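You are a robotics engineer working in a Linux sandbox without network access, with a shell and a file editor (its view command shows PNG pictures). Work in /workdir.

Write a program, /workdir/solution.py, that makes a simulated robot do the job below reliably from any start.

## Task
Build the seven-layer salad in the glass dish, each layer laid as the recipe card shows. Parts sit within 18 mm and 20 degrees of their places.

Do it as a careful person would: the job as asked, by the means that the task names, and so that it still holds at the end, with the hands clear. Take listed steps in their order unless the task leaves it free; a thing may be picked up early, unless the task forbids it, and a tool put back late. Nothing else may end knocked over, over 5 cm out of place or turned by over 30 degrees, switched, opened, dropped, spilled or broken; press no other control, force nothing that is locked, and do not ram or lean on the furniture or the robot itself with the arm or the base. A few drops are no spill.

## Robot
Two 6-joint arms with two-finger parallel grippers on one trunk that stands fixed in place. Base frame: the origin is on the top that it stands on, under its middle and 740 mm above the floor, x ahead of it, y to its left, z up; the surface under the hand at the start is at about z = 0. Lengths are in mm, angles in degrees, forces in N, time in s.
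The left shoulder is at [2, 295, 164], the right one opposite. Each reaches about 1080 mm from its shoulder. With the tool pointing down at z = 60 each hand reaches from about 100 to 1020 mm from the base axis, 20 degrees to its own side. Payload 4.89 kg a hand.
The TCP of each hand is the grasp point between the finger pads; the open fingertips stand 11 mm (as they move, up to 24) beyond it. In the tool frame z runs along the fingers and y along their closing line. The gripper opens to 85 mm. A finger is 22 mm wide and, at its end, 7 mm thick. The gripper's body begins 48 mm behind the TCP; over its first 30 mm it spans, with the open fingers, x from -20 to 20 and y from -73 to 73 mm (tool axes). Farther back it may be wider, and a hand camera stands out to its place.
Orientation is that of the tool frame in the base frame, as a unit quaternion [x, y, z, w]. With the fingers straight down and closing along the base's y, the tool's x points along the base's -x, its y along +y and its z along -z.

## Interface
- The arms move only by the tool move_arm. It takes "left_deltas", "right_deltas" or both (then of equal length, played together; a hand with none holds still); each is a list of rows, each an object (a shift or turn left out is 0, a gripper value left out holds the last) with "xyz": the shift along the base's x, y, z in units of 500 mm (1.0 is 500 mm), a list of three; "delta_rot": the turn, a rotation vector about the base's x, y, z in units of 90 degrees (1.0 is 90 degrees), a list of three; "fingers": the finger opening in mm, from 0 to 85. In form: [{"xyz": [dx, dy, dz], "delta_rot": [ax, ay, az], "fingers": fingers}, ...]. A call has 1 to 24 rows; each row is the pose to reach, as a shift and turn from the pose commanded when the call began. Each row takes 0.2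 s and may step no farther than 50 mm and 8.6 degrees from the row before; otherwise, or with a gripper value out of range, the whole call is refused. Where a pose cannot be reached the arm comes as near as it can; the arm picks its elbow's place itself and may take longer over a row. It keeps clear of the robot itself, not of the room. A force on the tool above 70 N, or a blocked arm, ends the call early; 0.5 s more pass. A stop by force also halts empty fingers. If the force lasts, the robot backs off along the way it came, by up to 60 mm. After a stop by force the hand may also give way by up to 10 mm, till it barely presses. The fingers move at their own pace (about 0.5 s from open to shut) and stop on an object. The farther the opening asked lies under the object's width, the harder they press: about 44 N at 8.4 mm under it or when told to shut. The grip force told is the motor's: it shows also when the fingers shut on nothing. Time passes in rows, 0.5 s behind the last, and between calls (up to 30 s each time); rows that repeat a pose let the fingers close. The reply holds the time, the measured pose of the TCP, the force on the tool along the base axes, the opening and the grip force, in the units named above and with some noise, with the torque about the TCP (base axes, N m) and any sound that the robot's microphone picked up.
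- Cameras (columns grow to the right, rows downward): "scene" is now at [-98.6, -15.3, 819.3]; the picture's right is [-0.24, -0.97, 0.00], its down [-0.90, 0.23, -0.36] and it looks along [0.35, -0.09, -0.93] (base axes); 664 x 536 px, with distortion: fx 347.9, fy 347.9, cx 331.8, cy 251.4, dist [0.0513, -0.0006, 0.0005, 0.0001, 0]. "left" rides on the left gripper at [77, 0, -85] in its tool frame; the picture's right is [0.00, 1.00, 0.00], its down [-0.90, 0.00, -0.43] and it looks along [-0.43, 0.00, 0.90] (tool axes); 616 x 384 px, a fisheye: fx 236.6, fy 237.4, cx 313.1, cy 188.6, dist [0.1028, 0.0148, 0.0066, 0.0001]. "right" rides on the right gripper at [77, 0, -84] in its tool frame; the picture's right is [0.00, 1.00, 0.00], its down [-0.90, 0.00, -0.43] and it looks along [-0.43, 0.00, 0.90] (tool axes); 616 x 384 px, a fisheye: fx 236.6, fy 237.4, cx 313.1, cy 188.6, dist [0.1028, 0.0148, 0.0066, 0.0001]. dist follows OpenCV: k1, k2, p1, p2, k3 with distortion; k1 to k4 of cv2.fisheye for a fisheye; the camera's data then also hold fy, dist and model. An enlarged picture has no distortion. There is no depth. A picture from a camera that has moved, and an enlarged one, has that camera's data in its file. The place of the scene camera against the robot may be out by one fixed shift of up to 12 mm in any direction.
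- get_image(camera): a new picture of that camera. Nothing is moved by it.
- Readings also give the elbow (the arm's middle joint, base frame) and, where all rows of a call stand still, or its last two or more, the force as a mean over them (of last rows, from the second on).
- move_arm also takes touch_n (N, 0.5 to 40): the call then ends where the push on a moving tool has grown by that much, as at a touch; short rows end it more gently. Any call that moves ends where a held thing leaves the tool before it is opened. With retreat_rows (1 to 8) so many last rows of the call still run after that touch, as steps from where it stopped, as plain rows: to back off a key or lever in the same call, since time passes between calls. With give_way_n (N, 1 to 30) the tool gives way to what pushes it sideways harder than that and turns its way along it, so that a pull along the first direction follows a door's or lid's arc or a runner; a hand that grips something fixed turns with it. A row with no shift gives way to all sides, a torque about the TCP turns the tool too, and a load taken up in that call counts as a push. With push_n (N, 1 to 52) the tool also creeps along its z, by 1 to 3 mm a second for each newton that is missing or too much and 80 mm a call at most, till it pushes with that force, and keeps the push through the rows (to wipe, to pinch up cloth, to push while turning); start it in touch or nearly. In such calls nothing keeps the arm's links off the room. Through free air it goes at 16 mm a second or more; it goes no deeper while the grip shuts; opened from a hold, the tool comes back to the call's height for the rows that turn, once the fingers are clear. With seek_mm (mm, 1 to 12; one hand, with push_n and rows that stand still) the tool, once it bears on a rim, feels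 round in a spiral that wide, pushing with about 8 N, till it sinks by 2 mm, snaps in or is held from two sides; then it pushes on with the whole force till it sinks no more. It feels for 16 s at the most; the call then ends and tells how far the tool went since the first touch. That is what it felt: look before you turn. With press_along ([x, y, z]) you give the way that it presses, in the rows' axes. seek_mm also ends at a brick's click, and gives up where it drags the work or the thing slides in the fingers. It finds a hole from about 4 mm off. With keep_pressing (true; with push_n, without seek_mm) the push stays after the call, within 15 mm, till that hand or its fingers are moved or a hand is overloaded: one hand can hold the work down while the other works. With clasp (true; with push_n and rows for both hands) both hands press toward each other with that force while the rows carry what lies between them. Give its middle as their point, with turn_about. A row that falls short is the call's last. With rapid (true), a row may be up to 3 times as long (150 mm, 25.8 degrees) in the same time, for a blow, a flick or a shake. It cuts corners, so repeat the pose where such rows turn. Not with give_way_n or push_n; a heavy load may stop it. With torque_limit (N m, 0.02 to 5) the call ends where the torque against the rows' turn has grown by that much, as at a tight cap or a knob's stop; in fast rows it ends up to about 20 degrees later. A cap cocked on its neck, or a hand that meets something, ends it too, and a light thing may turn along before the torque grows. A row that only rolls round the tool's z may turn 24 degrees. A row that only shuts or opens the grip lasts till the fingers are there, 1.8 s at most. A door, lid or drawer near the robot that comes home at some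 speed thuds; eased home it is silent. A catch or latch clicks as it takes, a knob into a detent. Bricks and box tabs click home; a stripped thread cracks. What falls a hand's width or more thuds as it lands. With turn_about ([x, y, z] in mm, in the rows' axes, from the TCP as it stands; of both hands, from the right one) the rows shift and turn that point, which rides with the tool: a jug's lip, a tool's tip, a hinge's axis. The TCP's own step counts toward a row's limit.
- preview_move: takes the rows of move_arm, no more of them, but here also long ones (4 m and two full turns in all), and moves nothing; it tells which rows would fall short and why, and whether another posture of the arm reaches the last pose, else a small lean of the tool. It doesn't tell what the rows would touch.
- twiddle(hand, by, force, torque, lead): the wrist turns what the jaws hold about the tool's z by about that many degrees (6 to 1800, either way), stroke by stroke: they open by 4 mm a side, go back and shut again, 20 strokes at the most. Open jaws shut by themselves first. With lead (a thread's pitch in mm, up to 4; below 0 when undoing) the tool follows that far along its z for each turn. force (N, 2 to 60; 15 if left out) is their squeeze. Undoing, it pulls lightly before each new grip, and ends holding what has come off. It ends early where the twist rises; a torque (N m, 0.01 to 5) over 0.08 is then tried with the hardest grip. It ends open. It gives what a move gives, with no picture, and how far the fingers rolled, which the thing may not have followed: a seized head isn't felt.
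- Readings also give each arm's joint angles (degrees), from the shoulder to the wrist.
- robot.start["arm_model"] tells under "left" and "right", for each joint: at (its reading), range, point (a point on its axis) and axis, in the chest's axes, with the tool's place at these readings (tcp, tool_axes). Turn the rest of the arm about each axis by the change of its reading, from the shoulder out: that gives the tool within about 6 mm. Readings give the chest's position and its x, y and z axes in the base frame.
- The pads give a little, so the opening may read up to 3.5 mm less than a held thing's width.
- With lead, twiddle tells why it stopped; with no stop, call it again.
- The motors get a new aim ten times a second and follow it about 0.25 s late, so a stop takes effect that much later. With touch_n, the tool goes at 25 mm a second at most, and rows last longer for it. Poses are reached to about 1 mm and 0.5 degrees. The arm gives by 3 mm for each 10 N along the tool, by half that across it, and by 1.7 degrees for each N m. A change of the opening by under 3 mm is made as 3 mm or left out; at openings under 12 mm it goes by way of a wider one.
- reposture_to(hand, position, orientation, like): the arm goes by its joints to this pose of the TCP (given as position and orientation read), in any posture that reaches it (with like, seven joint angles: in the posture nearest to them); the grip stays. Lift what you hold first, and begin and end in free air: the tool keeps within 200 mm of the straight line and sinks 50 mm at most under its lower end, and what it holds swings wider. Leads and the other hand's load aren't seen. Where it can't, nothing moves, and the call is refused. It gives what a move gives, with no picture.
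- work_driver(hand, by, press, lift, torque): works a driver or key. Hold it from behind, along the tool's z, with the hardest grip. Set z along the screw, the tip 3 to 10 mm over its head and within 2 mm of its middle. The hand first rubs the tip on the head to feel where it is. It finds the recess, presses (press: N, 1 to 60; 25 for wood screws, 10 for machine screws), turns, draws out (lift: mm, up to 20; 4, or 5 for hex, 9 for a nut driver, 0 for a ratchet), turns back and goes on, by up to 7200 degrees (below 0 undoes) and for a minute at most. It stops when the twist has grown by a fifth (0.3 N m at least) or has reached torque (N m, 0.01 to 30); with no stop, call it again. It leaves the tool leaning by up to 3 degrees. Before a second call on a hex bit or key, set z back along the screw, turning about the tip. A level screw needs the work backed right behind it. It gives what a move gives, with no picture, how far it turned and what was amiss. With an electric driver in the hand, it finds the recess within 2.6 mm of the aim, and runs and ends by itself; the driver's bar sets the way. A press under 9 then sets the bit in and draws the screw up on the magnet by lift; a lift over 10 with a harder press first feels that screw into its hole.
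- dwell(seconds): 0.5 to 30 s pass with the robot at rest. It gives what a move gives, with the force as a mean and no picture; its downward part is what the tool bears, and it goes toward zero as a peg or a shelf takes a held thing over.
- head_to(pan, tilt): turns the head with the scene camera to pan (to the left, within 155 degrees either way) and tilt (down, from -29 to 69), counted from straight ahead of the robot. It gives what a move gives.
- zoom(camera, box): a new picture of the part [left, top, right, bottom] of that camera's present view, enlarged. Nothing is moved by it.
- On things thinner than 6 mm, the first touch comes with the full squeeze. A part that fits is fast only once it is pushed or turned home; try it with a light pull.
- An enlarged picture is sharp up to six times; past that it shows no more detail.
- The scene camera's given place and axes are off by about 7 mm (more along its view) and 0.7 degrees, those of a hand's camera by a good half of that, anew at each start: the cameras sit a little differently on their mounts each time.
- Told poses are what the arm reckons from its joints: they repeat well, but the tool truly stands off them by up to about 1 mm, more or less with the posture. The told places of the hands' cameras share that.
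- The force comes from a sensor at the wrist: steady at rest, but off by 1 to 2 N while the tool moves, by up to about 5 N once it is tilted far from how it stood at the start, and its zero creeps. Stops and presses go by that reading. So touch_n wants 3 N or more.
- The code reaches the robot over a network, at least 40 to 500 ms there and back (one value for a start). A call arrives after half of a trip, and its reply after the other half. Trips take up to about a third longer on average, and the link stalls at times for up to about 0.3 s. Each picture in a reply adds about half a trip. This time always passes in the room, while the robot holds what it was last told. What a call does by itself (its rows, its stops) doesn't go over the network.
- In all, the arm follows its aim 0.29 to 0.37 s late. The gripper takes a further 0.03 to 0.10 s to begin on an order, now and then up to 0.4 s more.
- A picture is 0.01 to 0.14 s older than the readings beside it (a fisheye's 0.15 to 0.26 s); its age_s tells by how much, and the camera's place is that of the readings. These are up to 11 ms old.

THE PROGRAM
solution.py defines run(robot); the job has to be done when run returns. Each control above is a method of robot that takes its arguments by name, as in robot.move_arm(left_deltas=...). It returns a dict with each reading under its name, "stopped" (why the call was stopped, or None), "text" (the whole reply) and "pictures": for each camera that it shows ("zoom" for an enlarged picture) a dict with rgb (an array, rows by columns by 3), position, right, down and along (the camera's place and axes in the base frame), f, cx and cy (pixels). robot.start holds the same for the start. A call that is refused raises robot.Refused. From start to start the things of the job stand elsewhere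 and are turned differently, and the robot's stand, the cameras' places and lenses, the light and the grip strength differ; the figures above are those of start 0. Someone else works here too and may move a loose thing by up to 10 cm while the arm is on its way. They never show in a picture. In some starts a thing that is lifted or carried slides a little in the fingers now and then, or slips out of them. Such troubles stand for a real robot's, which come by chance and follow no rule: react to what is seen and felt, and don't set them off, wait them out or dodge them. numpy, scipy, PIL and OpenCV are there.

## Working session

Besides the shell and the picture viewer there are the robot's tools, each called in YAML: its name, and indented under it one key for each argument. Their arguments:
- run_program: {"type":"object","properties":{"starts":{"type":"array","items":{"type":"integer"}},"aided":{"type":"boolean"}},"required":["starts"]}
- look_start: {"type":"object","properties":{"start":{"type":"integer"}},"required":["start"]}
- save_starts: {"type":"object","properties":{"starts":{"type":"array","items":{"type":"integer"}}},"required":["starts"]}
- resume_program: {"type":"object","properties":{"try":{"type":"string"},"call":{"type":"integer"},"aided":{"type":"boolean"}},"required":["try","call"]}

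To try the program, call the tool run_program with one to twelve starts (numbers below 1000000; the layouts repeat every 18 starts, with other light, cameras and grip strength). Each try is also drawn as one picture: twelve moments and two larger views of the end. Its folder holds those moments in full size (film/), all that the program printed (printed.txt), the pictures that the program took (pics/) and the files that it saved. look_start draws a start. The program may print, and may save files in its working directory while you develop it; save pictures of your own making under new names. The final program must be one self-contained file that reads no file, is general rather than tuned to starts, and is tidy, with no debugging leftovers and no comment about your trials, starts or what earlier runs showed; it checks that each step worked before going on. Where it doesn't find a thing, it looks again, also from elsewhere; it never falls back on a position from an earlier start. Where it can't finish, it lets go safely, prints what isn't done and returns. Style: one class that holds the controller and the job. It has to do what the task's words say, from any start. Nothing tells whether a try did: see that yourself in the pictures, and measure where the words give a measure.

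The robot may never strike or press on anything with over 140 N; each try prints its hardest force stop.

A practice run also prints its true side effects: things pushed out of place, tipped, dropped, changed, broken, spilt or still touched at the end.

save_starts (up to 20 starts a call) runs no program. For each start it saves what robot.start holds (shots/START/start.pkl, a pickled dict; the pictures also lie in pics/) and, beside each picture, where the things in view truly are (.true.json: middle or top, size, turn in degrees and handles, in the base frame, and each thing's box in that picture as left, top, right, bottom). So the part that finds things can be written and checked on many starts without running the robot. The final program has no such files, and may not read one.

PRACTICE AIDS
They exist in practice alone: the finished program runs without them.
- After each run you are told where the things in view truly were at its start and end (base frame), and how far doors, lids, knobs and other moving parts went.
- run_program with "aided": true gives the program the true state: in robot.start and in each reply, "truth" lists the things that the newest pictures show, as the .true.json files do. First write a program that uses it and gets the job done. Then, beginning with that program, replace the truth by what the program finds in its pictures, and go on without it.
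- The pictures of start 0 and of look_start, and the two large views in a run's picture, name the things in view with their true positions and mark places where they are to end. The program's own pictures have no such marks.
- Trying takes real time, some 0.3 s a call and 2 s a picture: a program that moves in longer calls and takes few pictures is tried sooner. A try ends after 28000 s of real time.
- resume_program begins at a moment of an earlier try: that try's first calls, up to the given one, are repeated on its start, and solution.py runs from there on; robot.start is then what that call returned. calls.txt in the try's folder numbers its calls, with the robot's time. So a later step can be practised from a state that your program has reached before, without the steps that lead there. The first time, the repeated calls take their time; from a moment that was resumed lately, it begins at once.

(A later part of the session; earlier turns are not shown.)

View /workdir/tmp/m0.png

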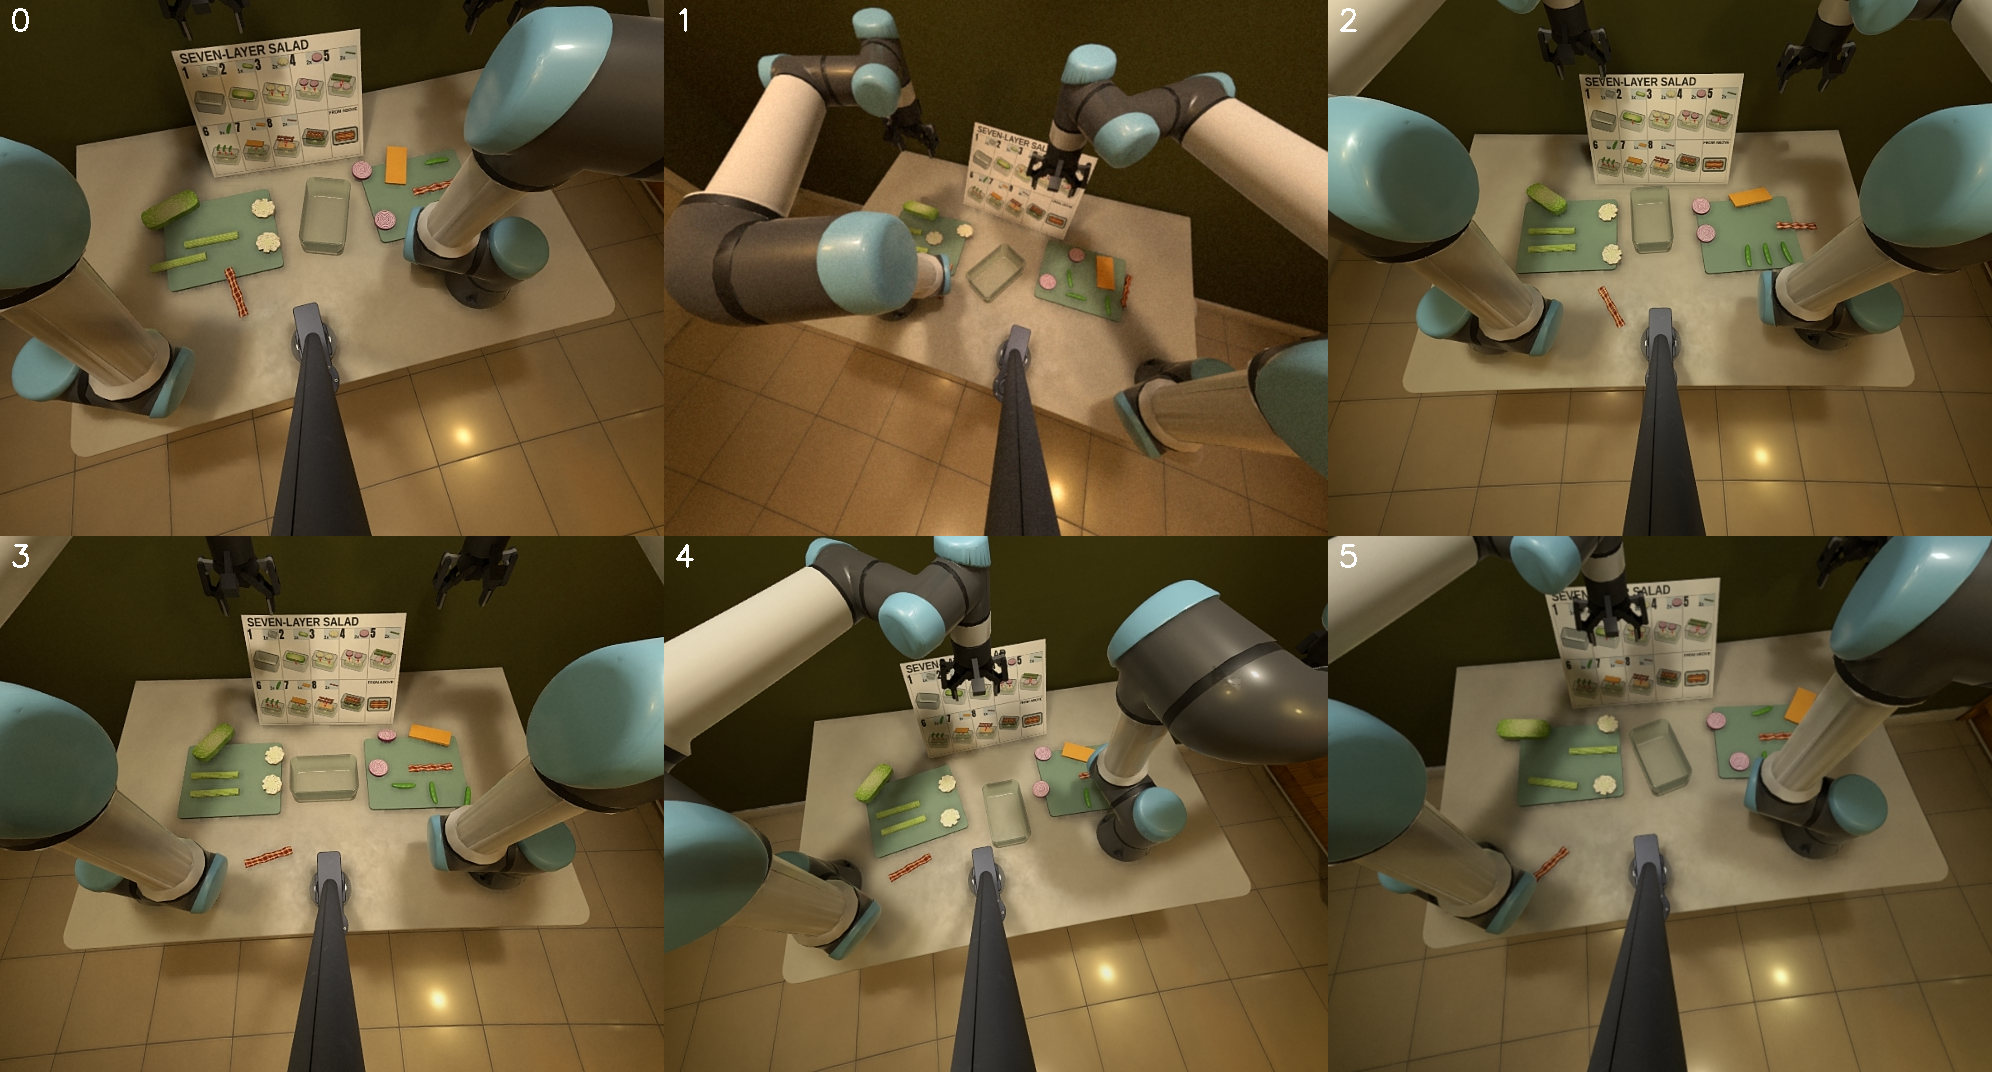

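View /workdir/tmp/m1.png

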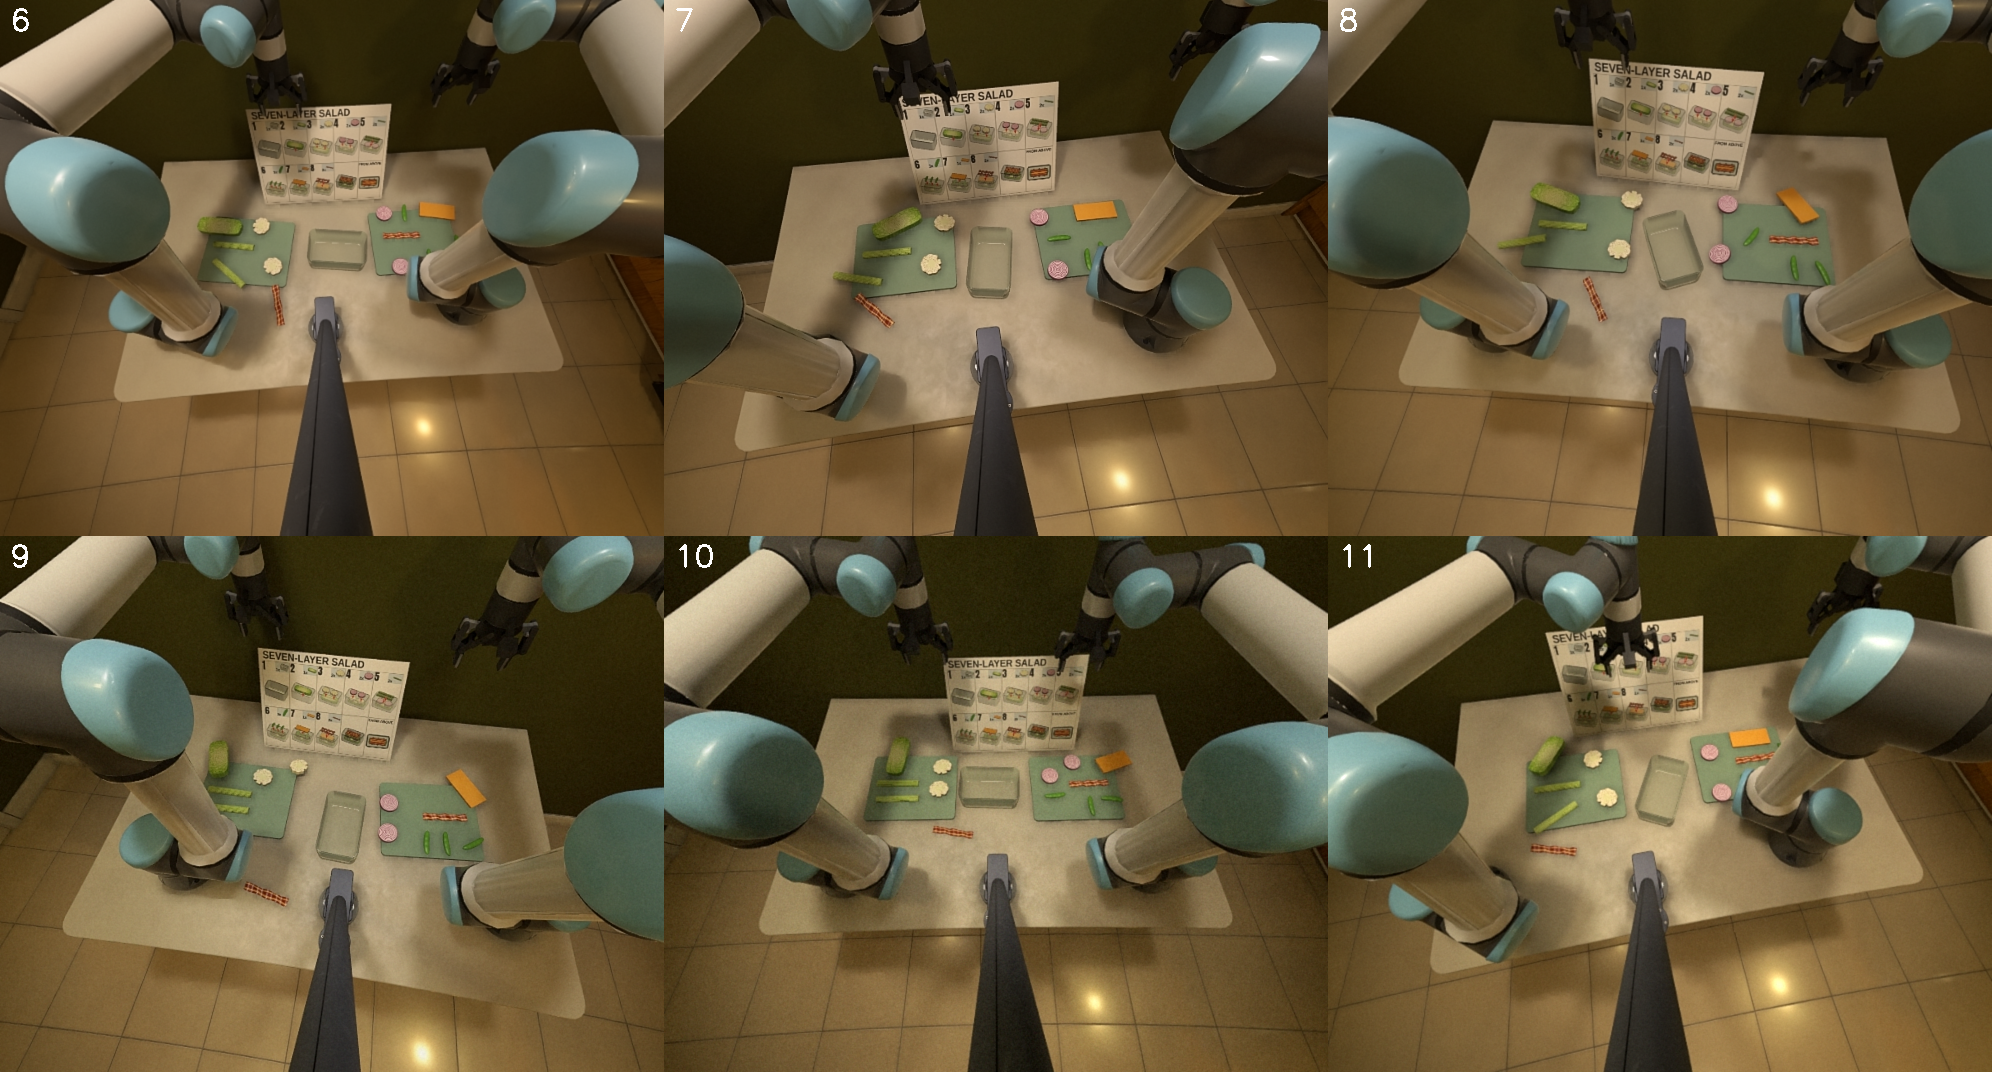

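View /workdir/tmp/m2.png

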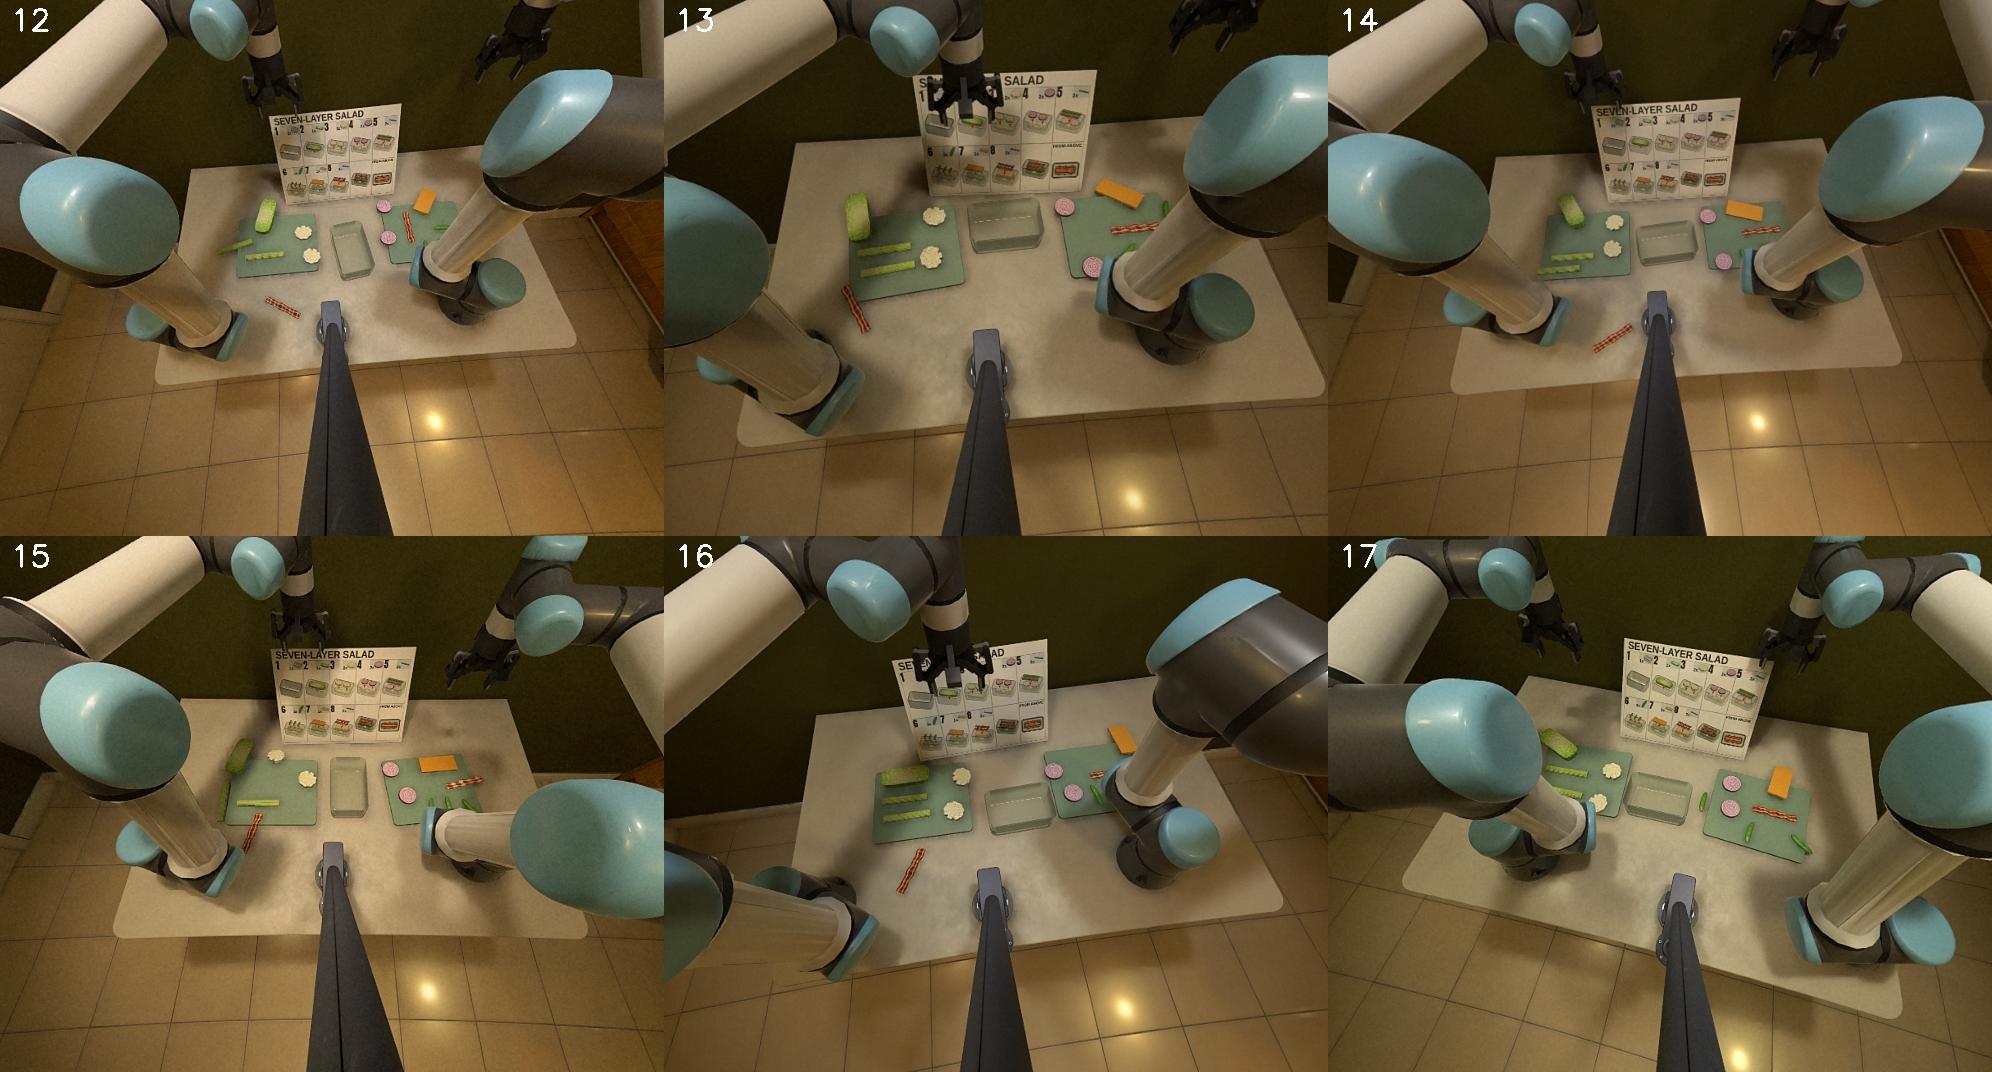

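```bash
cd /workdir; python3 -c "
import json,pickle
for s in range(18):
    T={}
    for c in ['scene','left','right']:
        for t in json.load(open(f'shots/{s}/pics/000_{c}.true.json'))['things']:
            T[(t['name'],tuple(t['centre']))]=t
    d=pickle.load(open(f'shots/{s}/start.pkl','rb'))
    print('---',s,d['left_position'],d['right_position'],d['head pan, tilt'],d['pictures']['scene']['position'],d['chest position'])
    print('; '.join(f\"{t['name'][:5]} {t['centre'][0]:.0f},{t['centre'][1]:.0f},{t['centre'][2]:.0f} y{t['yaw']:.0f}\"+(f\" T{t['tilt']}\" if t['tilt'] else '') for k,t in sorted(T.items())))
    if s<4: print({t['name']:t['size'] for t in T.values()})
"; python3 -c "
import cv2,scipy,numpy,PIL;print(cv2.__version__,scipy.__version__,numpy.__version__,PIL.__version__)"; python3 -c "import torch"; python3 -c "import sklearn"; which gcc g++ cc
```

```text
--- 0 [559.0, 43.9, 366.9] [515.0, -513.7, 308.6] [-14.0, 68.8] [-98.6 -15.3 819.3] [0.1, 0.1, 164.0]
bacon 167,154,12 y-172 T7; bacon 323,-410,16 y-89; cauli 271,56,18 y-111; cauli 370,52,18 y67; celer 274,277,18 y-89; celer 315,193,18 y-91; chedd 416,-329,16 y160; glass 295,-99,40 y160; icebe 421,281,22 y-70; onion 261,-249,17 y60; onion 422,-232,17 y1; pea p 236,-374,18 y-57; pea p 244,-458,18 y-80; pea p 401,-441,18 y177; prep  318,-365,6 y-90; recip 587,-51,133 y-94
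{'glass dish': [182.0, 112.0, 80.0], 'iceberg slab': [145.0, 58.0, 20.0], 'cauliflower slice': [61.0, 55.0, 12.0], 'onion slice': [57.0, 55.0, 9.0], 'celery stick': [132.0, 21.0, 12.0], 'pea pod': [16.0, 70.0, 11.0], 'cheddar slice': [120.0, 56.0, 8.0], 'bacon rasher': [124.0, 21.0, 8.0], 'recipe card': [420.0, 193.0, 265.0], 'prep board': [280.0, 230.0, 12.0]}
--- 1 [425.6, 430.2, 303.6] [387.9, 22.6, 322.2] [17.3, 62.0] [-89.5  22.  827.5] [-0.0, -0.2, 163.9]
bacon 162,287,13 y5 T8; bacon 318,-302,12 y172 T27; cauli 303,387,18 y90; cauli 368,291,18 y-98; celer 242,453,18 y-84; celer 306,507,18 y-84; chedd 359,-227,16 y-171; glass 230,125,40 y-29; icebe 405,488,21 y85 T18; onion 264,-47,17 y-106; onion 395,-123,17 y-36; pea p 243,-146,18 y-179; pea p 245,-248,18 y-80; pea p 299,-116,18 y-73; prep  291,416,6 y-85; recip 569,130,133 y-96
{'glass dish': [182.0, 112.0, 80.0], 'iceberg slab': [145.0, 58.0, 20.0], 'cauliflower slice': [61.0, 55.0, 12.0], 'onion slice': [57.0, 55.0, 9.0], 'celery stick': [132.0, 21.0, 12.0], 'pea pod': [16.0, 70.0, 11.0], 'cheddar slice': [120.0, 56.0, 8.0], 'bacon rasher': [124.0, 21.0, 8.0], 'recipe card': [420.0, 193.0, 265.0], 'prep board': [280.0, 230.0, 12.0]}
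--- 2 [586.3, 175.8, 311.7] [560.1, -341.7, 290.2] [-0.7, 66.8] [-93.6  -0.9 821.7] [-0.0, 0.1, 164.0]
bacon 101,133,4 y-149; bacon 332,-403,15 y-87 T10; cauli 246,135,18 y13; cauli 383,153,18 y-34; celer 269,306,18 y-88; celer 324,314,18 y-90; chedd 432,-281,15 y-76 T17; glass 342,22,40 y-177; icebe 431,341,22 y51 T11; onion 309,-136,17 y-21; onion 402,-127,17 y-160; pea p 238,-250,18 y-92; pea p 242,-304,18 y-84; pea p 246,-358,18 y-76; prep  312,-259,6 y-86; recip 587,-10,133 y-90
{'glass dish': [182.0, 112.0, 80.0], 'iceberg slab': [145.0, 58.0, 20.0], 'cauliflower slice': [61.0, 55.0, 12.0], 'onion slice': [57.0, 55.0, 9.0], 'celery stick': [132.0, 21.0, 12.0], 'pea pod': [16.0, 70.0, 11.0], 'cheddar slice': [120.0, 56.0, 8.0], 'bacon rasher': [124.0, 21.0, 8.0], 'recipe card': [420.0, 193.0, 265.0], 'prep board': [280.0, 230.0, 12.0]}
--- 3 [541.7, 146.7, 364.0] [563.6, -315.8, 344.5] [-2.8, 66.0] [-92.4  -3.3 822.5] [0.1, -0.2, 164.0]
bacon 89,158,4 y105; bacon 324,-304,16 y-90; cauli 289,153,18 y-161; cauli 384,150,18 y159; celer 273,312,18 y-89; celer 328,318,18 y-91; chedd 437,-322,15 y-112 T13; glass 289,5,40 y-90; icebe 437,331,22 y-32 T10; onion 330,-154,17 y65; onion 441,-191,14 y-78 T21; pea p 226,-389,18 y71; pea p 245,-297,18 y-89; pea p 270,-219,18 y-3; prep  319,-258,6 y-91; recip 593,-11,133 y-92
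{'glass dish': [182.0, 112.0, 80.0], 'iceberg slab': [145.0, 58.0, 20.0], 'cauliflower slice': [61.0, 55.0, 12.0], 'onion slice': [57.0, 55.0, 9.0], 'celery stick': [132.0, 21.0, 12.0], 'pea pod': [16.0, 70.0, 11.0], 'cheddar slice': [120.0, 56.0, 8.0], 'bacon rasher': [124.0, 21.0, 8.0], 'recipe card': [420.0, 193.0, 265.0], 'prep board': [280.0, 230.0, 12.0]}
--- 4 [385.9, -44.0, 325.7] [282.9, -759.0, 288.6] [-10.2, 65.6] [-92.8 -12.1 823. ] [0.0, 0.0, 164.0]
bacon 76,209,4 y110; bacon 269,-410,16 y-90; cauli 198,82,18 y-52; cauli 313,80,18 y156; celer 200,220,18 y-79; celer 253,235,18 y-81; chedd 352,-377,16 y-118; glass 174,-84,40 y1; icebe 355,306,21 y147 T10; onion 247,-214,13 y-18 T19; onion 373,-252,17 y-122; pea p 191,-349,18 y-97; pea p 218,-429,18 y20; pea p 238,-504,18 y63; prep  252,187,6 y-80; recip 537,-70,133 y-86
--- 5 [474.4, 13.7, 279.9] [580.1, -524.3, 272.7] [-7.1, 68.1] [-96.3  -8.  820.1] [-0.1, -0.1, 164.0]
bacon 49,250,4 y-52; bacon 329,-412,16 y-95; cauli 241,93,18 y-104; cauli 429,73,18 y50; celer 266,229,18 y75; celer 351,118,18 y-94; chedd 419,-491,16 y145; glass 292,-61,40 y15; icebe 439,307,22 y82; onion 265,-278,17 y141; onion 402,-239,17 y-67; pea p 256,-345,18 y-102; pea p 262,-483,18 y-8; pea p 416,-378,18 y15; prep  327,184,6 y-91; recip 594,-39,133 y-92
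--- 6 [554.1, 87.6, 292.2] [537.7, -374.8, 310.6] [-4.1, 67.7] [-95.3  -4.6 820.5] [0.0, -0.2, 164.1]
bacon 80,142,10 y-171 T6; bacon 287,-272,16 y88; cauli 202,158,18 y-134; cauli 348,199,18 y170; celer 189,296,18 y-133; celer 283,287,18 y-100; chedd 373,-410,16 y78; glass 234,-50,40 y-97; icebe 354,334,22 y-99; onion 177,-251,17 y-56; onion 374,-225,17 y128; pea p 198,-351,18 y-87; pea p 243,-450,18 y82; pea p 372,-295,18 y-96; prep  271,-310,6 y-89; recip 539,-17,133 y-90
--- 7 [468.1, 78.2, 364.8] [577.0, -558.4, 302.6] [-7.0, 64.0] [-89.7  -8.6 825. ] [0.0, -0.0, 164.0]
bacon 177,287,11 y45 T8; bacon 272,-460,12 y7 T26; cauli 285,136,18 y10; cauli 414,93,18 y77; celer 270,333,18 y-107; celer 338,257,18 y-91; chedd 399,-355,16 y-91; glass 259,-26,40 y-10; icebe 427,229,22 y-67; onion 225,-207,17 y97; onion 399,-187,17 y141; pea p 246,-296,18 y-96; pea p 263,-347,18 y-76; pea p 322,-231,18 y179; prep  329,209,6 y-90; recip 594,-45,133 y-90
--- 8 [531.3, 180.4, 352.9] [554.4, -305.6, 262.0] [4.3, 66.2] [-92.8   5.  822.3] [-0.1, -0.2, 164.0]
bacon 131,202,4 y-150; bacon 325,-305,16 y-89; cauli 264,154,18 y-97; cauli 421,138,18 y78; celer 272,419,17 y-80 T9; celer 328,318,18 y-91; chedd 436,-323,16 y28 T10; glass 261,15,40 y-160; icebe 409,354,22 y-108; onion 272,-112,14 y93 T20; onion 425,-132,17 y32; pea p 237,-369,18 y111; pea p 246,-300,18 y-88; pea p 327,-196,18 y55; prep  319,-260,6 y-90; recip 590,39,133 y-93
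--- 9 [609.1, 284.0, 315.8] [506.8, -241.1, 365.4] [8.0, 62.8] [-88.1  10.1 826.4] [-0.0, 0.0, 164.1]
bacon 5,193,4 y-103; bacon 282,-276,16 y-84; cauli 339,280,18 y-114; cauli 395,178,15 y-9 T17; celer 223,362,18 y-89; celer 278,368,18 y-91; chedd 387,-341,16 y35; glass 200,17,40 y-3; icebe 386,435,22 y21 T10; onion 211,-115,17 y123; onion 305,-114,17 y22; pea p 199,-223,18 y-91; pea p 203,-277,18 y-83; pea p 212,-351,18 y34; prep  273,-232,6 y-85; recip 558,99,133 y-90
--- 10 [532.5, 176.9, 319.3] [515.1, -222.2, 306.4] [-0.8, 63.6] [-88.7  -0.9 825.4] [0.1, 0.0, 163.9]
bacon 164,134,4 y-100; bacon 318,-299,16 y-88; cauli 303,184,18 y-86; cauli 386,178,18 y-70; celer 273,312,18 y-89; celer 328,318,18 y-91; chedd 399,-395,16 y-67 T10; glass 293,21,40 y-92; icebe 428,328,22 y175; onion 347,-177,17 y-4; onion 398,-256,17 y23; pea p 239,-295,18 y-87; pea p 263,-363,18 y173; pea p 276,-187,18 y5; prep  312,-254,6 y-89; recip 549,-62,133 y-89
--- 11 [472.4, -37.0, 286.7] [509.4, -550.0, 292.2] [-9.4, 65.6] [-92.7 -11.1 823. ] [-0.1, 0.1, 163.9]
bacon 146,239,4 y-106; bacon 322,-385,16 y-91; cauli 267,78,18 y-125; cauli 402,107,18 y-20; celer 235,225,18 y-61; celer 328,218,18 y-91; chedd 396,-387,16 y-93; glass 251,-81,40 y-26; icebe 438,242,22 y-28 T10; onion 227,-253,17 y58; onion 366,-250,17 y-46; pea p 244,-323,18 y-98; pea p 253,-375,18 y-126; pea p 328,-479,18 y108; prep  319,170,6 y-90; recip 595,-50,133 y-91
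--- 12 [552.8, 93.2, 340.4] [586.4, -501.0, 361.1] [-5.1, 66.2] [-92.9  -6.  822.3] [0.1, 0.0, 164.1]
bacon 91,154,4 y58; bacon 337,-305,16 y-1; cauli 255,50,18 y59; cauli 350,75,18 y86; celer 273,212,18 y-89; celer 320,318,17 y100 T9; chedd 441,-390,15 y-33 T10; glass 251,-85,40 y8; icebe 431,208,22 y167; onion 300,-225,17 y-102; onion 432,-233,17 y64; pea p 246,-400,18 y-88; pea p 246,-346,18 y-96; pea p 322,-426,18 y176; prep  319,170,6 y-90; recip 586,-72,133 y-89
--- 13 [474.3, 3.4, 281.5] [563.4, -473.1, 339.4] [-5.8, 64.5] [-90.4  -7.  824.3] [0.2, -0.1, 163.8]
bacon 170,304,13 y-153 T9; bacon 325,-405,16 y-89; cauli 285,125,18 y9; cauli 404,116,18 y74; celer 264,231,18 y-83; celer 318,242,18 y-85; chedd 437,-389,16 y-129 T11; glass 346,-66,40 y-88; icebe 415,313,22 y9; onion 225,-276,17 y-21; onion 405,-234,17 y174; pea p 259,-367,18 y38; pea p 281,-523,6 y-85 T180; pea p 367,-499,18 y-97; prep  314,193,6 y-84; recip 565,-85,133 y-93
--- 14 [548.5, 119.6, 283.1] [556.1, -380.2, 339.8] [-3.7, 68.7] [-96.8  -4.1 819.5] [-0.0, -0.2, 164.1]
bacon -32,135,4 y118; bacon 275,-355,16 y-89; cauli 241,135,18 y48; cauli 335,128,18 y-70; celer 183,304,18 y91; celer 223,262,18 y-89; chedd 352,-313,16 y72; glass 237,-38,40 y-86; icebe 392,275,21 y26 T9; onion 175,-216,17 y-177; onion 339,-187,17 y-163; pea p 181,-284,18 y-75; pea p 196,-350,18 y-88; pea p 226,-432,18 y-167; prep  269,220,6 y-90; recip 519,-59,133 y-90
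--- 15 [554.9, 81.5, 303.7] [441.2, -346.6, 288.4] [-0.1, 65.9] [-9.220e+01 -1.000e-01  8.226e+02] [0.2, -0.1, 164.0]
bacon 124,245,12 y-18 T8; bacon 292,-429,16 y104; cauli 301,83,18 y48; cauli 391,192,15 y-129 T18; celer 219,233,18 y-89; celer 230,348,6 y1; chedd 361,-353,16 y-85; glass 260,-48,40 y0; icebe 388,312,21 y-12 T9; onion 245,-239,17 y9; onion 338,-193,17 y-116; pea p 202,-310,18 y-90; pea p 204,-429,18 y-50; pea p 208,-364,18 y-82; prep  276,-317,6 y-84; recip 547,-31,133 y-89
--- 16 [388.1, 12.3, 369.9] [326.8, -767.4, 338.7] [-8.1, 64.3] [-90.3  -9.9 824.7] [-0.1, 0.2, 164.1]
bacon 120,204,4 y150; bacon 325,-405,16 y-89; cauli 267,78,18 y-125; cauli 376,46,18 y-169; celer 273,212,18 y-89; celer 328,218,18 y-91; chedd 442,-480,15 y1 T10; glass 236,-106,40 y-88; icebe 401,215,22 y-89; onion 275,-276,17 y56; onion 356,-236,17 y88; pea p 226,-473,18 y83; pea p 260,-342,18 y102; pea p 323,-527,6 y83 T180; prep  319,170,6 y-90; recip 566,-32,133 y-87
--- 17 [503.8, 426.4, 298.8] [619.9, -136.6, 274.6] [12.6, 62.4] [-88.5  16.  827. ] [-0.0, -0.0, 164.0]
bacon 182,474,4 y94; bacon 324,-223,16 y-94; cauli 237,289,18 y164; cauli 354,280,18 y-106; celer 253,409,18 y-91; celer 323,418,18 y-88; chedd 437,-236,15 y-13 T10; glass 281,115,40 y-90; icebe 411,480,22 y64; onion 311,-97,17 y63; onion 395,-91,17 y-95; pea p 248,-297,18 y-37; pea p 251,-157,18 y-101; pea p 320,-15,6 y-94; prep  317,369,6 y-87; recip 595,89,133 y-90
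4.12.0 1.16.1 2.3.5 12.3.0Traceback (most recent call last):
  File "<string>", line 1, in <module>
    import torch
ModuleNotFoundError: No module named 'torch'
Traceback (most recent call last):
  File "<string>", line 1, in <module>
    import sklearn
ModuleNotFoundError: No module named 'sklearn'
which: no gcc in (/usr/local/sbin:/usr/local/bin:/usr/sbin:/usr/bin:/sbin:/bin)
which: no g++ in (/usr/local/sbin:/usr/local/bin:/usr/sbin:/usr/bin:/sbin:/bin)
which: no cc in (/usr/local/sbin:/usr/local/bin:/usr/sbin:/usr/bin:/sbin:/bin)
```

```bash
cd /workdir; cat > solution.py <<'E'
import numpy as np, cv2
def run(robot):
    for i,b in enumerate([[235,70,415,190],[240,85,330,140],[320,85,410,140],[250,135,340,190],[320,135,410,190],[160,160,330,300],[350,170,520,300]]):
        r=robot.zoom(camera='scene',box=b)
        p=r['pictures']['zoom']
        print({k:(v if k!='rgb' else v.shape) for k,v in p.items()})
    print(r['text'])
    print(r.keys())
    print(r.get('truth'))
    r=robot.move_arm(left_deltas=[{'xyz':[0,0,0.02]}])
    print(r['text']); print(r['pictures'].keys())
    print([a for a in dir(robot) if not a.startswith('_')])
E
```

```text
(no output)
```

run_program:
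  starts: [3]
  aided: true

```text
start 3: the program ran to its end; ended at 5 s after 8 calls; force stops 0; side effects: none; picture: runs/002_start3/film.png
truly, at the start (base frame, mm): glass dish middle [289.0, 5.0, 40.0], turned -90.0 degrees; iceberg slab middle [437.0, 331.0, 22.0], turned -32.0 degrees; cauliflower slice middle [384.0, 150.0, 18.0], turned 159.0 degrees; cauliflower slice middle [289.0, 153.0, 18.0], turned -161.0 degrees; onion slice middle [441.0, -191.0, 14.0], turned -78.0 degrees; onion slice middle [330.0, -154.0, 17.0], turned 65.0 degrees; celery stick middle [328.0, 318.0, 18.0], turned -91.0 degrees; celery stick middle [273.0, 312.0, 18.0], turned -89.0 degrees; pea pod middle [226.0, -389.0, 18.0], turned 71.0 degrees; pea pod middle [245.0, -297.0, 18.0], turned -89.0 degrees; pea pod middle [270.0, -219.0, 18.0], turned -3.0 degrees; cheddar slice middle [437.0, -322.0, 15.0], turned -112.0 degrees; bacon rasher middle [324.0, -304.0, 16.0], turned -90.0 degrees; bacon rasher middle [89.0, 158.0, 4.0], turned 105.0 degrees; recipe card middle [593.0, -11.0, 133.0], turned -92.0 degrees; prep board middle [319.0, -258.0, 6.0], turned -91.0 degrees
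truly, at the end (base frame, mm): glass dish middle [289.0, 5.0, 40.0], turned -90.0 degrees; iceberg slab middle [437.0, 331.0, 22.0], turned -32.0 degrees; cauliflower slice middle [384.0, 150.0, 18.0], turned 159.0 degrees; cauliflower slice middle [289.0, 153.0, 18.0], turned -161.0 degrees; onion slice middle [441.0, -191.0, 14.0], turned -78.0 degrees; onion slice middle [330.0, -154.0, 17.0], turned 65.0 degrees; celery stick middle [328.0, 318.0, 18.0], turned -91.0 degrees; celery stick middle [273.0, 312.0, 18.0], turned -89.0 degrees; pea pod middle [226.0, -389.0, 18.0], turned 71.0 degrees; pea pod middle [245.0, -297.0, 18.0], turned -89.0 degrees; pea pod middle [270.0, -219.0, 18.0], turned -3.0 degrees; cheddar slice middle [437.0, -322.0, 15.0], turned -112.0 degrees; bacon rasher middle [324.0, -304.0, 16.0], turned -90.0 degrees; bacon rasher middle [89.0, 158.0, 4.0], turned 105.0 degrees; recipe card middle [593.0, -11.0, 133.0], turned -92.0 degrees; prep board middle [319.0, -258.0, 6.0], turned -91.0 degrees
p_z': [12.0, 24.0]}, {'name': 'onion slice', 'centre': [441.0, -191.0, 14.0], 'size': [57.0, 55.0, 9.0], 'yaw': -78.0, 'tilt': 21, 'foot_top_z': [-2.0, 31.0]}, {'name': 'onion slice', 'centre': [330.0, -154.0, 17.0], 'size': [57.0, 55.0, 9.0], 'yaw': 65.0, 'tilt': 0, 'foot_top_z': [12.0, 21.0]}, {'name': 'celery stick', 'centre': [328.0, 318.0, 18.0], 'size': [132.0, 21.0, 12.0], 'yaw': -91.0, 'tilt': 0, 'foot_top_z': [12.0, 24.0]}, {'name': 'celery stick', 'centre': [273.0, 312.0, 18.0], 'size': [132.0, 21.0, 12.0], 'yaw': -89.0, 'tilt': 0, 'foot_top_z': [12.0, 24.0]}, {'name': 'pea pod', 'centre': [226.0, -389.0, 18.0], 'size': [16.0, 70.0, 11.0], 'yaw': 71.0, 'tilt': 0, 'foot_top_z': [12.0, 23.0]}, {'name': 'pea pod', 'centre': [245.0, -297.0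, 18.0], 'size': [16.0, 70.0, 11.0], 'yaw': -89.0, 'tilt': 0, 'foot_top_z': [12.0, 23.0]}, {'name': 'pea pod', 'centre': [270.0, -219.0, 18.0], 'size': [16.0, 70.0, 11.0], 'yaw': -3.0, 'tilt': 0, 'foot_top_z': [12.0, 23.0]}, {'name': 'cheddar slice', 'centre': [437.0, -322.0, 15.0], 'size': [120.0, 56.0, 8.0], 'yaw': -112.0, 'tilt': 13, 'foot_top_z': [0.0, 30.0]}, {'name': 'bacon rasher', 'centre': [324.0, -304.0, 16.0], 'size': [124.0, 21.0, 8.0], 'yaw': -90.0, 'tilt': 0, 'foot_top_z': [12.0, 20.0]}, {'name': 'bacon rasher', 'centre': [89.0, 158.0, 4.0], 'size': [124.0, 21.0, 8.0], 'yaw': 105.0, 'tilt': 0, 'foot_top_z': [0.0, 8.0]}, {'name': 'recipe card', 'centre': [593.0, -11.0, 133.0], 'size': [420.0, 193.0, 265.0], 'yaw': -92.0, 'tilt': 0, 'foot_top_z': [0.0, 265.0]}, {'name': 'prep board', 'centre': [319.0, -258.0, 6.0], 'size': [280.0, 230.0, 12.0], 'yaw': -91.0, 'tilt': 0, 'foot_top_z': [0.0, 12.0]}]
time_s: 4.7
left_position: [541.5, 146.8, 374.1]
left_orientation: [0.0, 1.0, -0.001, 0.001]
left_contact_force: [0.0, 0.6, 0.5]
left_wrist_torque: [-0.09, 0.0, -0.01]
left_width: 85.1
left_finger_force: 0.0
left_joint angles: [15.5, 6.2, 0.0, 79.5, 85.8, 89.9, 15.6]
left_elbow: [102.1, 401.2, 586.8]
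right_position: [563.6, -315.5, 344.5]
right_orientation: [0.001, 1.0, 0.0, 0.0]
right_contact_force: [0.0, 0.1, 0.1]
right_wrist_torque: [-0.01, 0.0, 0.0]
right_width: 85.1
right_finger_force: 0.1
right_joint angles: [-3.4, 0.6, 0.0, 89.7, 90.3, 90.0, -3.3]
right_elbow: [65.2, -413.0, 589.0]
left joints allow a turn about the tool's z of: [190.0, -160.0]
chest position: [0.1, -0.2, 164.0]
chest axes: [[1.0, 0.0, 0.0], [0.0, 1.0, 0.0], [0.0, 0.0, 1.0]]
head pan, tilt: [-2.8, 66.0]
dict_keys([])
['Refused', 'start']
```

```bash
cd /workdir; ls -R runs/002_start3 | head -60; cut -c1-400 runs/002_start3/printed.txt | head -12; cat runs/002_start3/calls.txt
```

```text
runs/002_start3:
calls.txt
film
film.png
pics
printed.txt
solution.py

runs/002_start3/film:
00_0s.png
01_0s.png
02_0s.png
03_0s.png
04_0s.png
05_0s.png
06_5s.png
07_5s.png
08_5s.png
09_5s.png
10_5s.png
11_5s.png

runs/002_start3/pics:
000_left.json
000_left.png
000_right.json
000_right.png
000_scene.json
000_scene.png
001_zoom.json
001_zoom.png
002_zoom.json
002_zoom.png
003_zoom.json
003_zoom.png
004_zoom.json
004_zoom.png
005_zoom.json
005_zoom.png
006_zoom.json
006_zoom.png
007_zoom.json
007_zoom.png
{'position': array([-92.4,  -3.3, 822.5]), 'right': array([-0.0493, -0.9988,  0.    ]), 'down': array([-0.9123,  0.0451, -0.4071]), 'along': array([ 0.4066, -0.0201, -0.9134]), 'f': 1137.0, 'cx': 356.7, 'cy': 712.5, 'age_s': 0.036, 'rgb': (536, 664, 3)}
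{'position': array([-92.4,  -3.3, 822.5]), 'right': array([-0.0494, -0.9988,  0.    ]), 'down': array([-0.9123,  0.0451, -0.4071]), 'along': array([ 0.4066, -0.0201, -0.9134]), 'f': 2284.5, 'cx': 677.3, 'cy': 1291.1, 'age_s': 0.023, 'rgb': (536, 664, 3)}
{'position': array([-92.4,  -3.3, 822.5]), 'right': array([-0.0494, -0.9988,  0.    ]), 'down': array([-0.9123,  0.0451, -0.4071]), 'along': array([ 0.4066, -0.0201, -0.9134]), 'f': 2280.3, 'cx': 87.3, 'cy': 1289.8, 'age_s': 0.021, 'rgb': (536, 664, 3)}
{'position': array([-92.4,  -3.3, 822.5]), 'right': array([-0.0494, -0.9988,  0.    ]), 'down': array([-0.9123,  0.0451, -0.4071]), 'along': array([ 0.4066, -0.0201, -0.9134]), 'f': 2272.0, 'cx': 603.4, 'cy': 923.3, 'age_s': 0.028, 'rgb': (536, 664, 3)}
{'position': array([-92.4,  -3.3, 822.5]), 'right': array([-0.0494, -0.9988,  0.    ]), 'down': array([-0.9123,  0.0451, -0.4071]), 'along': array([ 0.4066, -0.0201, -0.9134]), 'f': 2272.0, 'cx': 87.0, 'cy': 923.3, 'age_s': 0.025, 'rgb': (536, 664, 3)}
{'position': array([-92.4,  -3.3, 822.5]), 'right': array([-0.0494, -0.9988,  0.    ]), 'down': array([-0.9123,  0.0451, -0.4071]), 'along': array([ 0.4066, -0.0201, -0.9134]), 'f': 1176.9, 'cx': 660.4, 'cy': 349.8, 'age_s': 0.026, 'rgb': (536, 664, 3)}
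{'position': array([-92.4,  -3.3, 822.5]), 'right': array([-0.0494, -0.9988,  0.    ]), 'down': array([-0.9123,  0.0451, -0.4071]), 'along': array([ 0.4066, -0.0201, -0.9134]), 'f': 1220.5, 'cx': -72.2, 'cy': 333.0, 'age_s': 0.027, 'rgb': (536, 664, 3)}
3.98 times; it has an f, cx and cy of its own
dict_keys(['stopped', 'text', '3.98 times; it has an f, cx and cy of its own', 'truth', 'pictures'])
[{'name': 'glass dish', 'centre': [289.0, 5.0, 40.0], 'size': [182.0, 112.0, 80.0], 'yaw': -90.0, 'tilt': 0, 'foot_top_z': [0.0, 80.0]}, {'name': 'iceberg slab', 'centre': [437.0, 331.0, 22.0], 'size': [145.0, 58.0, 20.0], 'yaw': -32.0, 'tilt': 10, 'foot_top_z': [-2.0, 45.0]}, {'name': 'cauliflower slice', 'centre': [384.0, 150.0, 18.0], 'size': [61.0, 55.0, 12.0], 'yaw': 159.0, 'tilt': 0, 'foot_t
time_s: 4.7
left_position: [541.5, 146.8, 374.1]
1 0.2 s zoom
2 0.7 s zoom
3 1.3 s zoom
4 1.8 s zoom
5 2.3 s zoom
6 2.8 s zoom
7 3.3 s zoom
8 4.7 s move_arm
```

View /workdir/runs/002_start3/film.png

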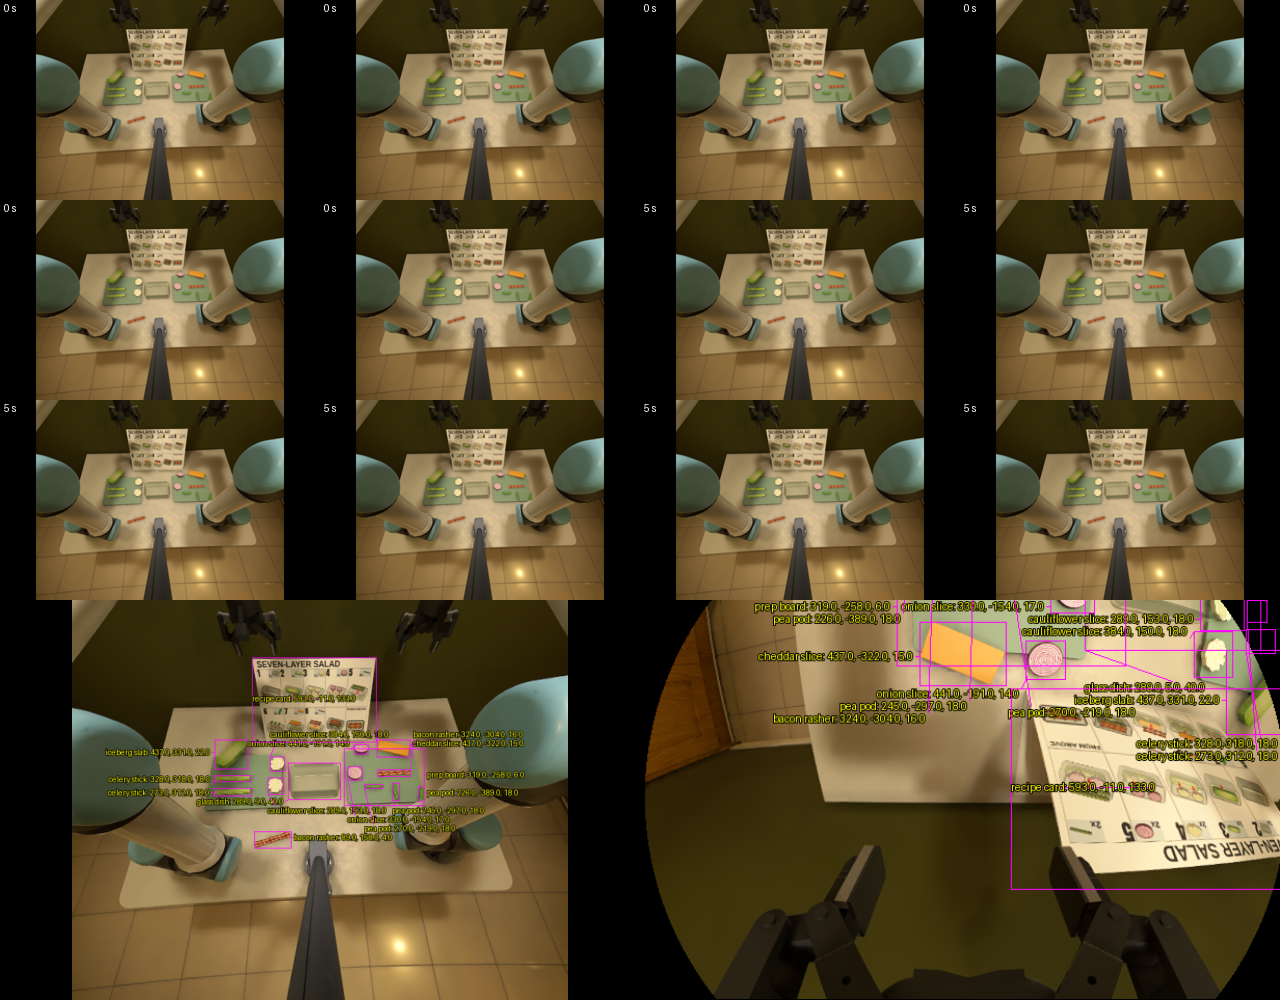

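```bash
cd /workdir; python3 -c "
import cv2,numpy as np
I=[cv2.imread(f'runs/002_start3/pics/00{i}_zoom.png') for i in range(1,8)]
cv2.imwrite('tmp/a.png',np.vstack([np.hstack(I[1:3]),np.hstack(I[3:5])]))
cv2.imwrite('tmp/b.png',np.hstack(I[5:7]))
"
```

```text
(no output)
```

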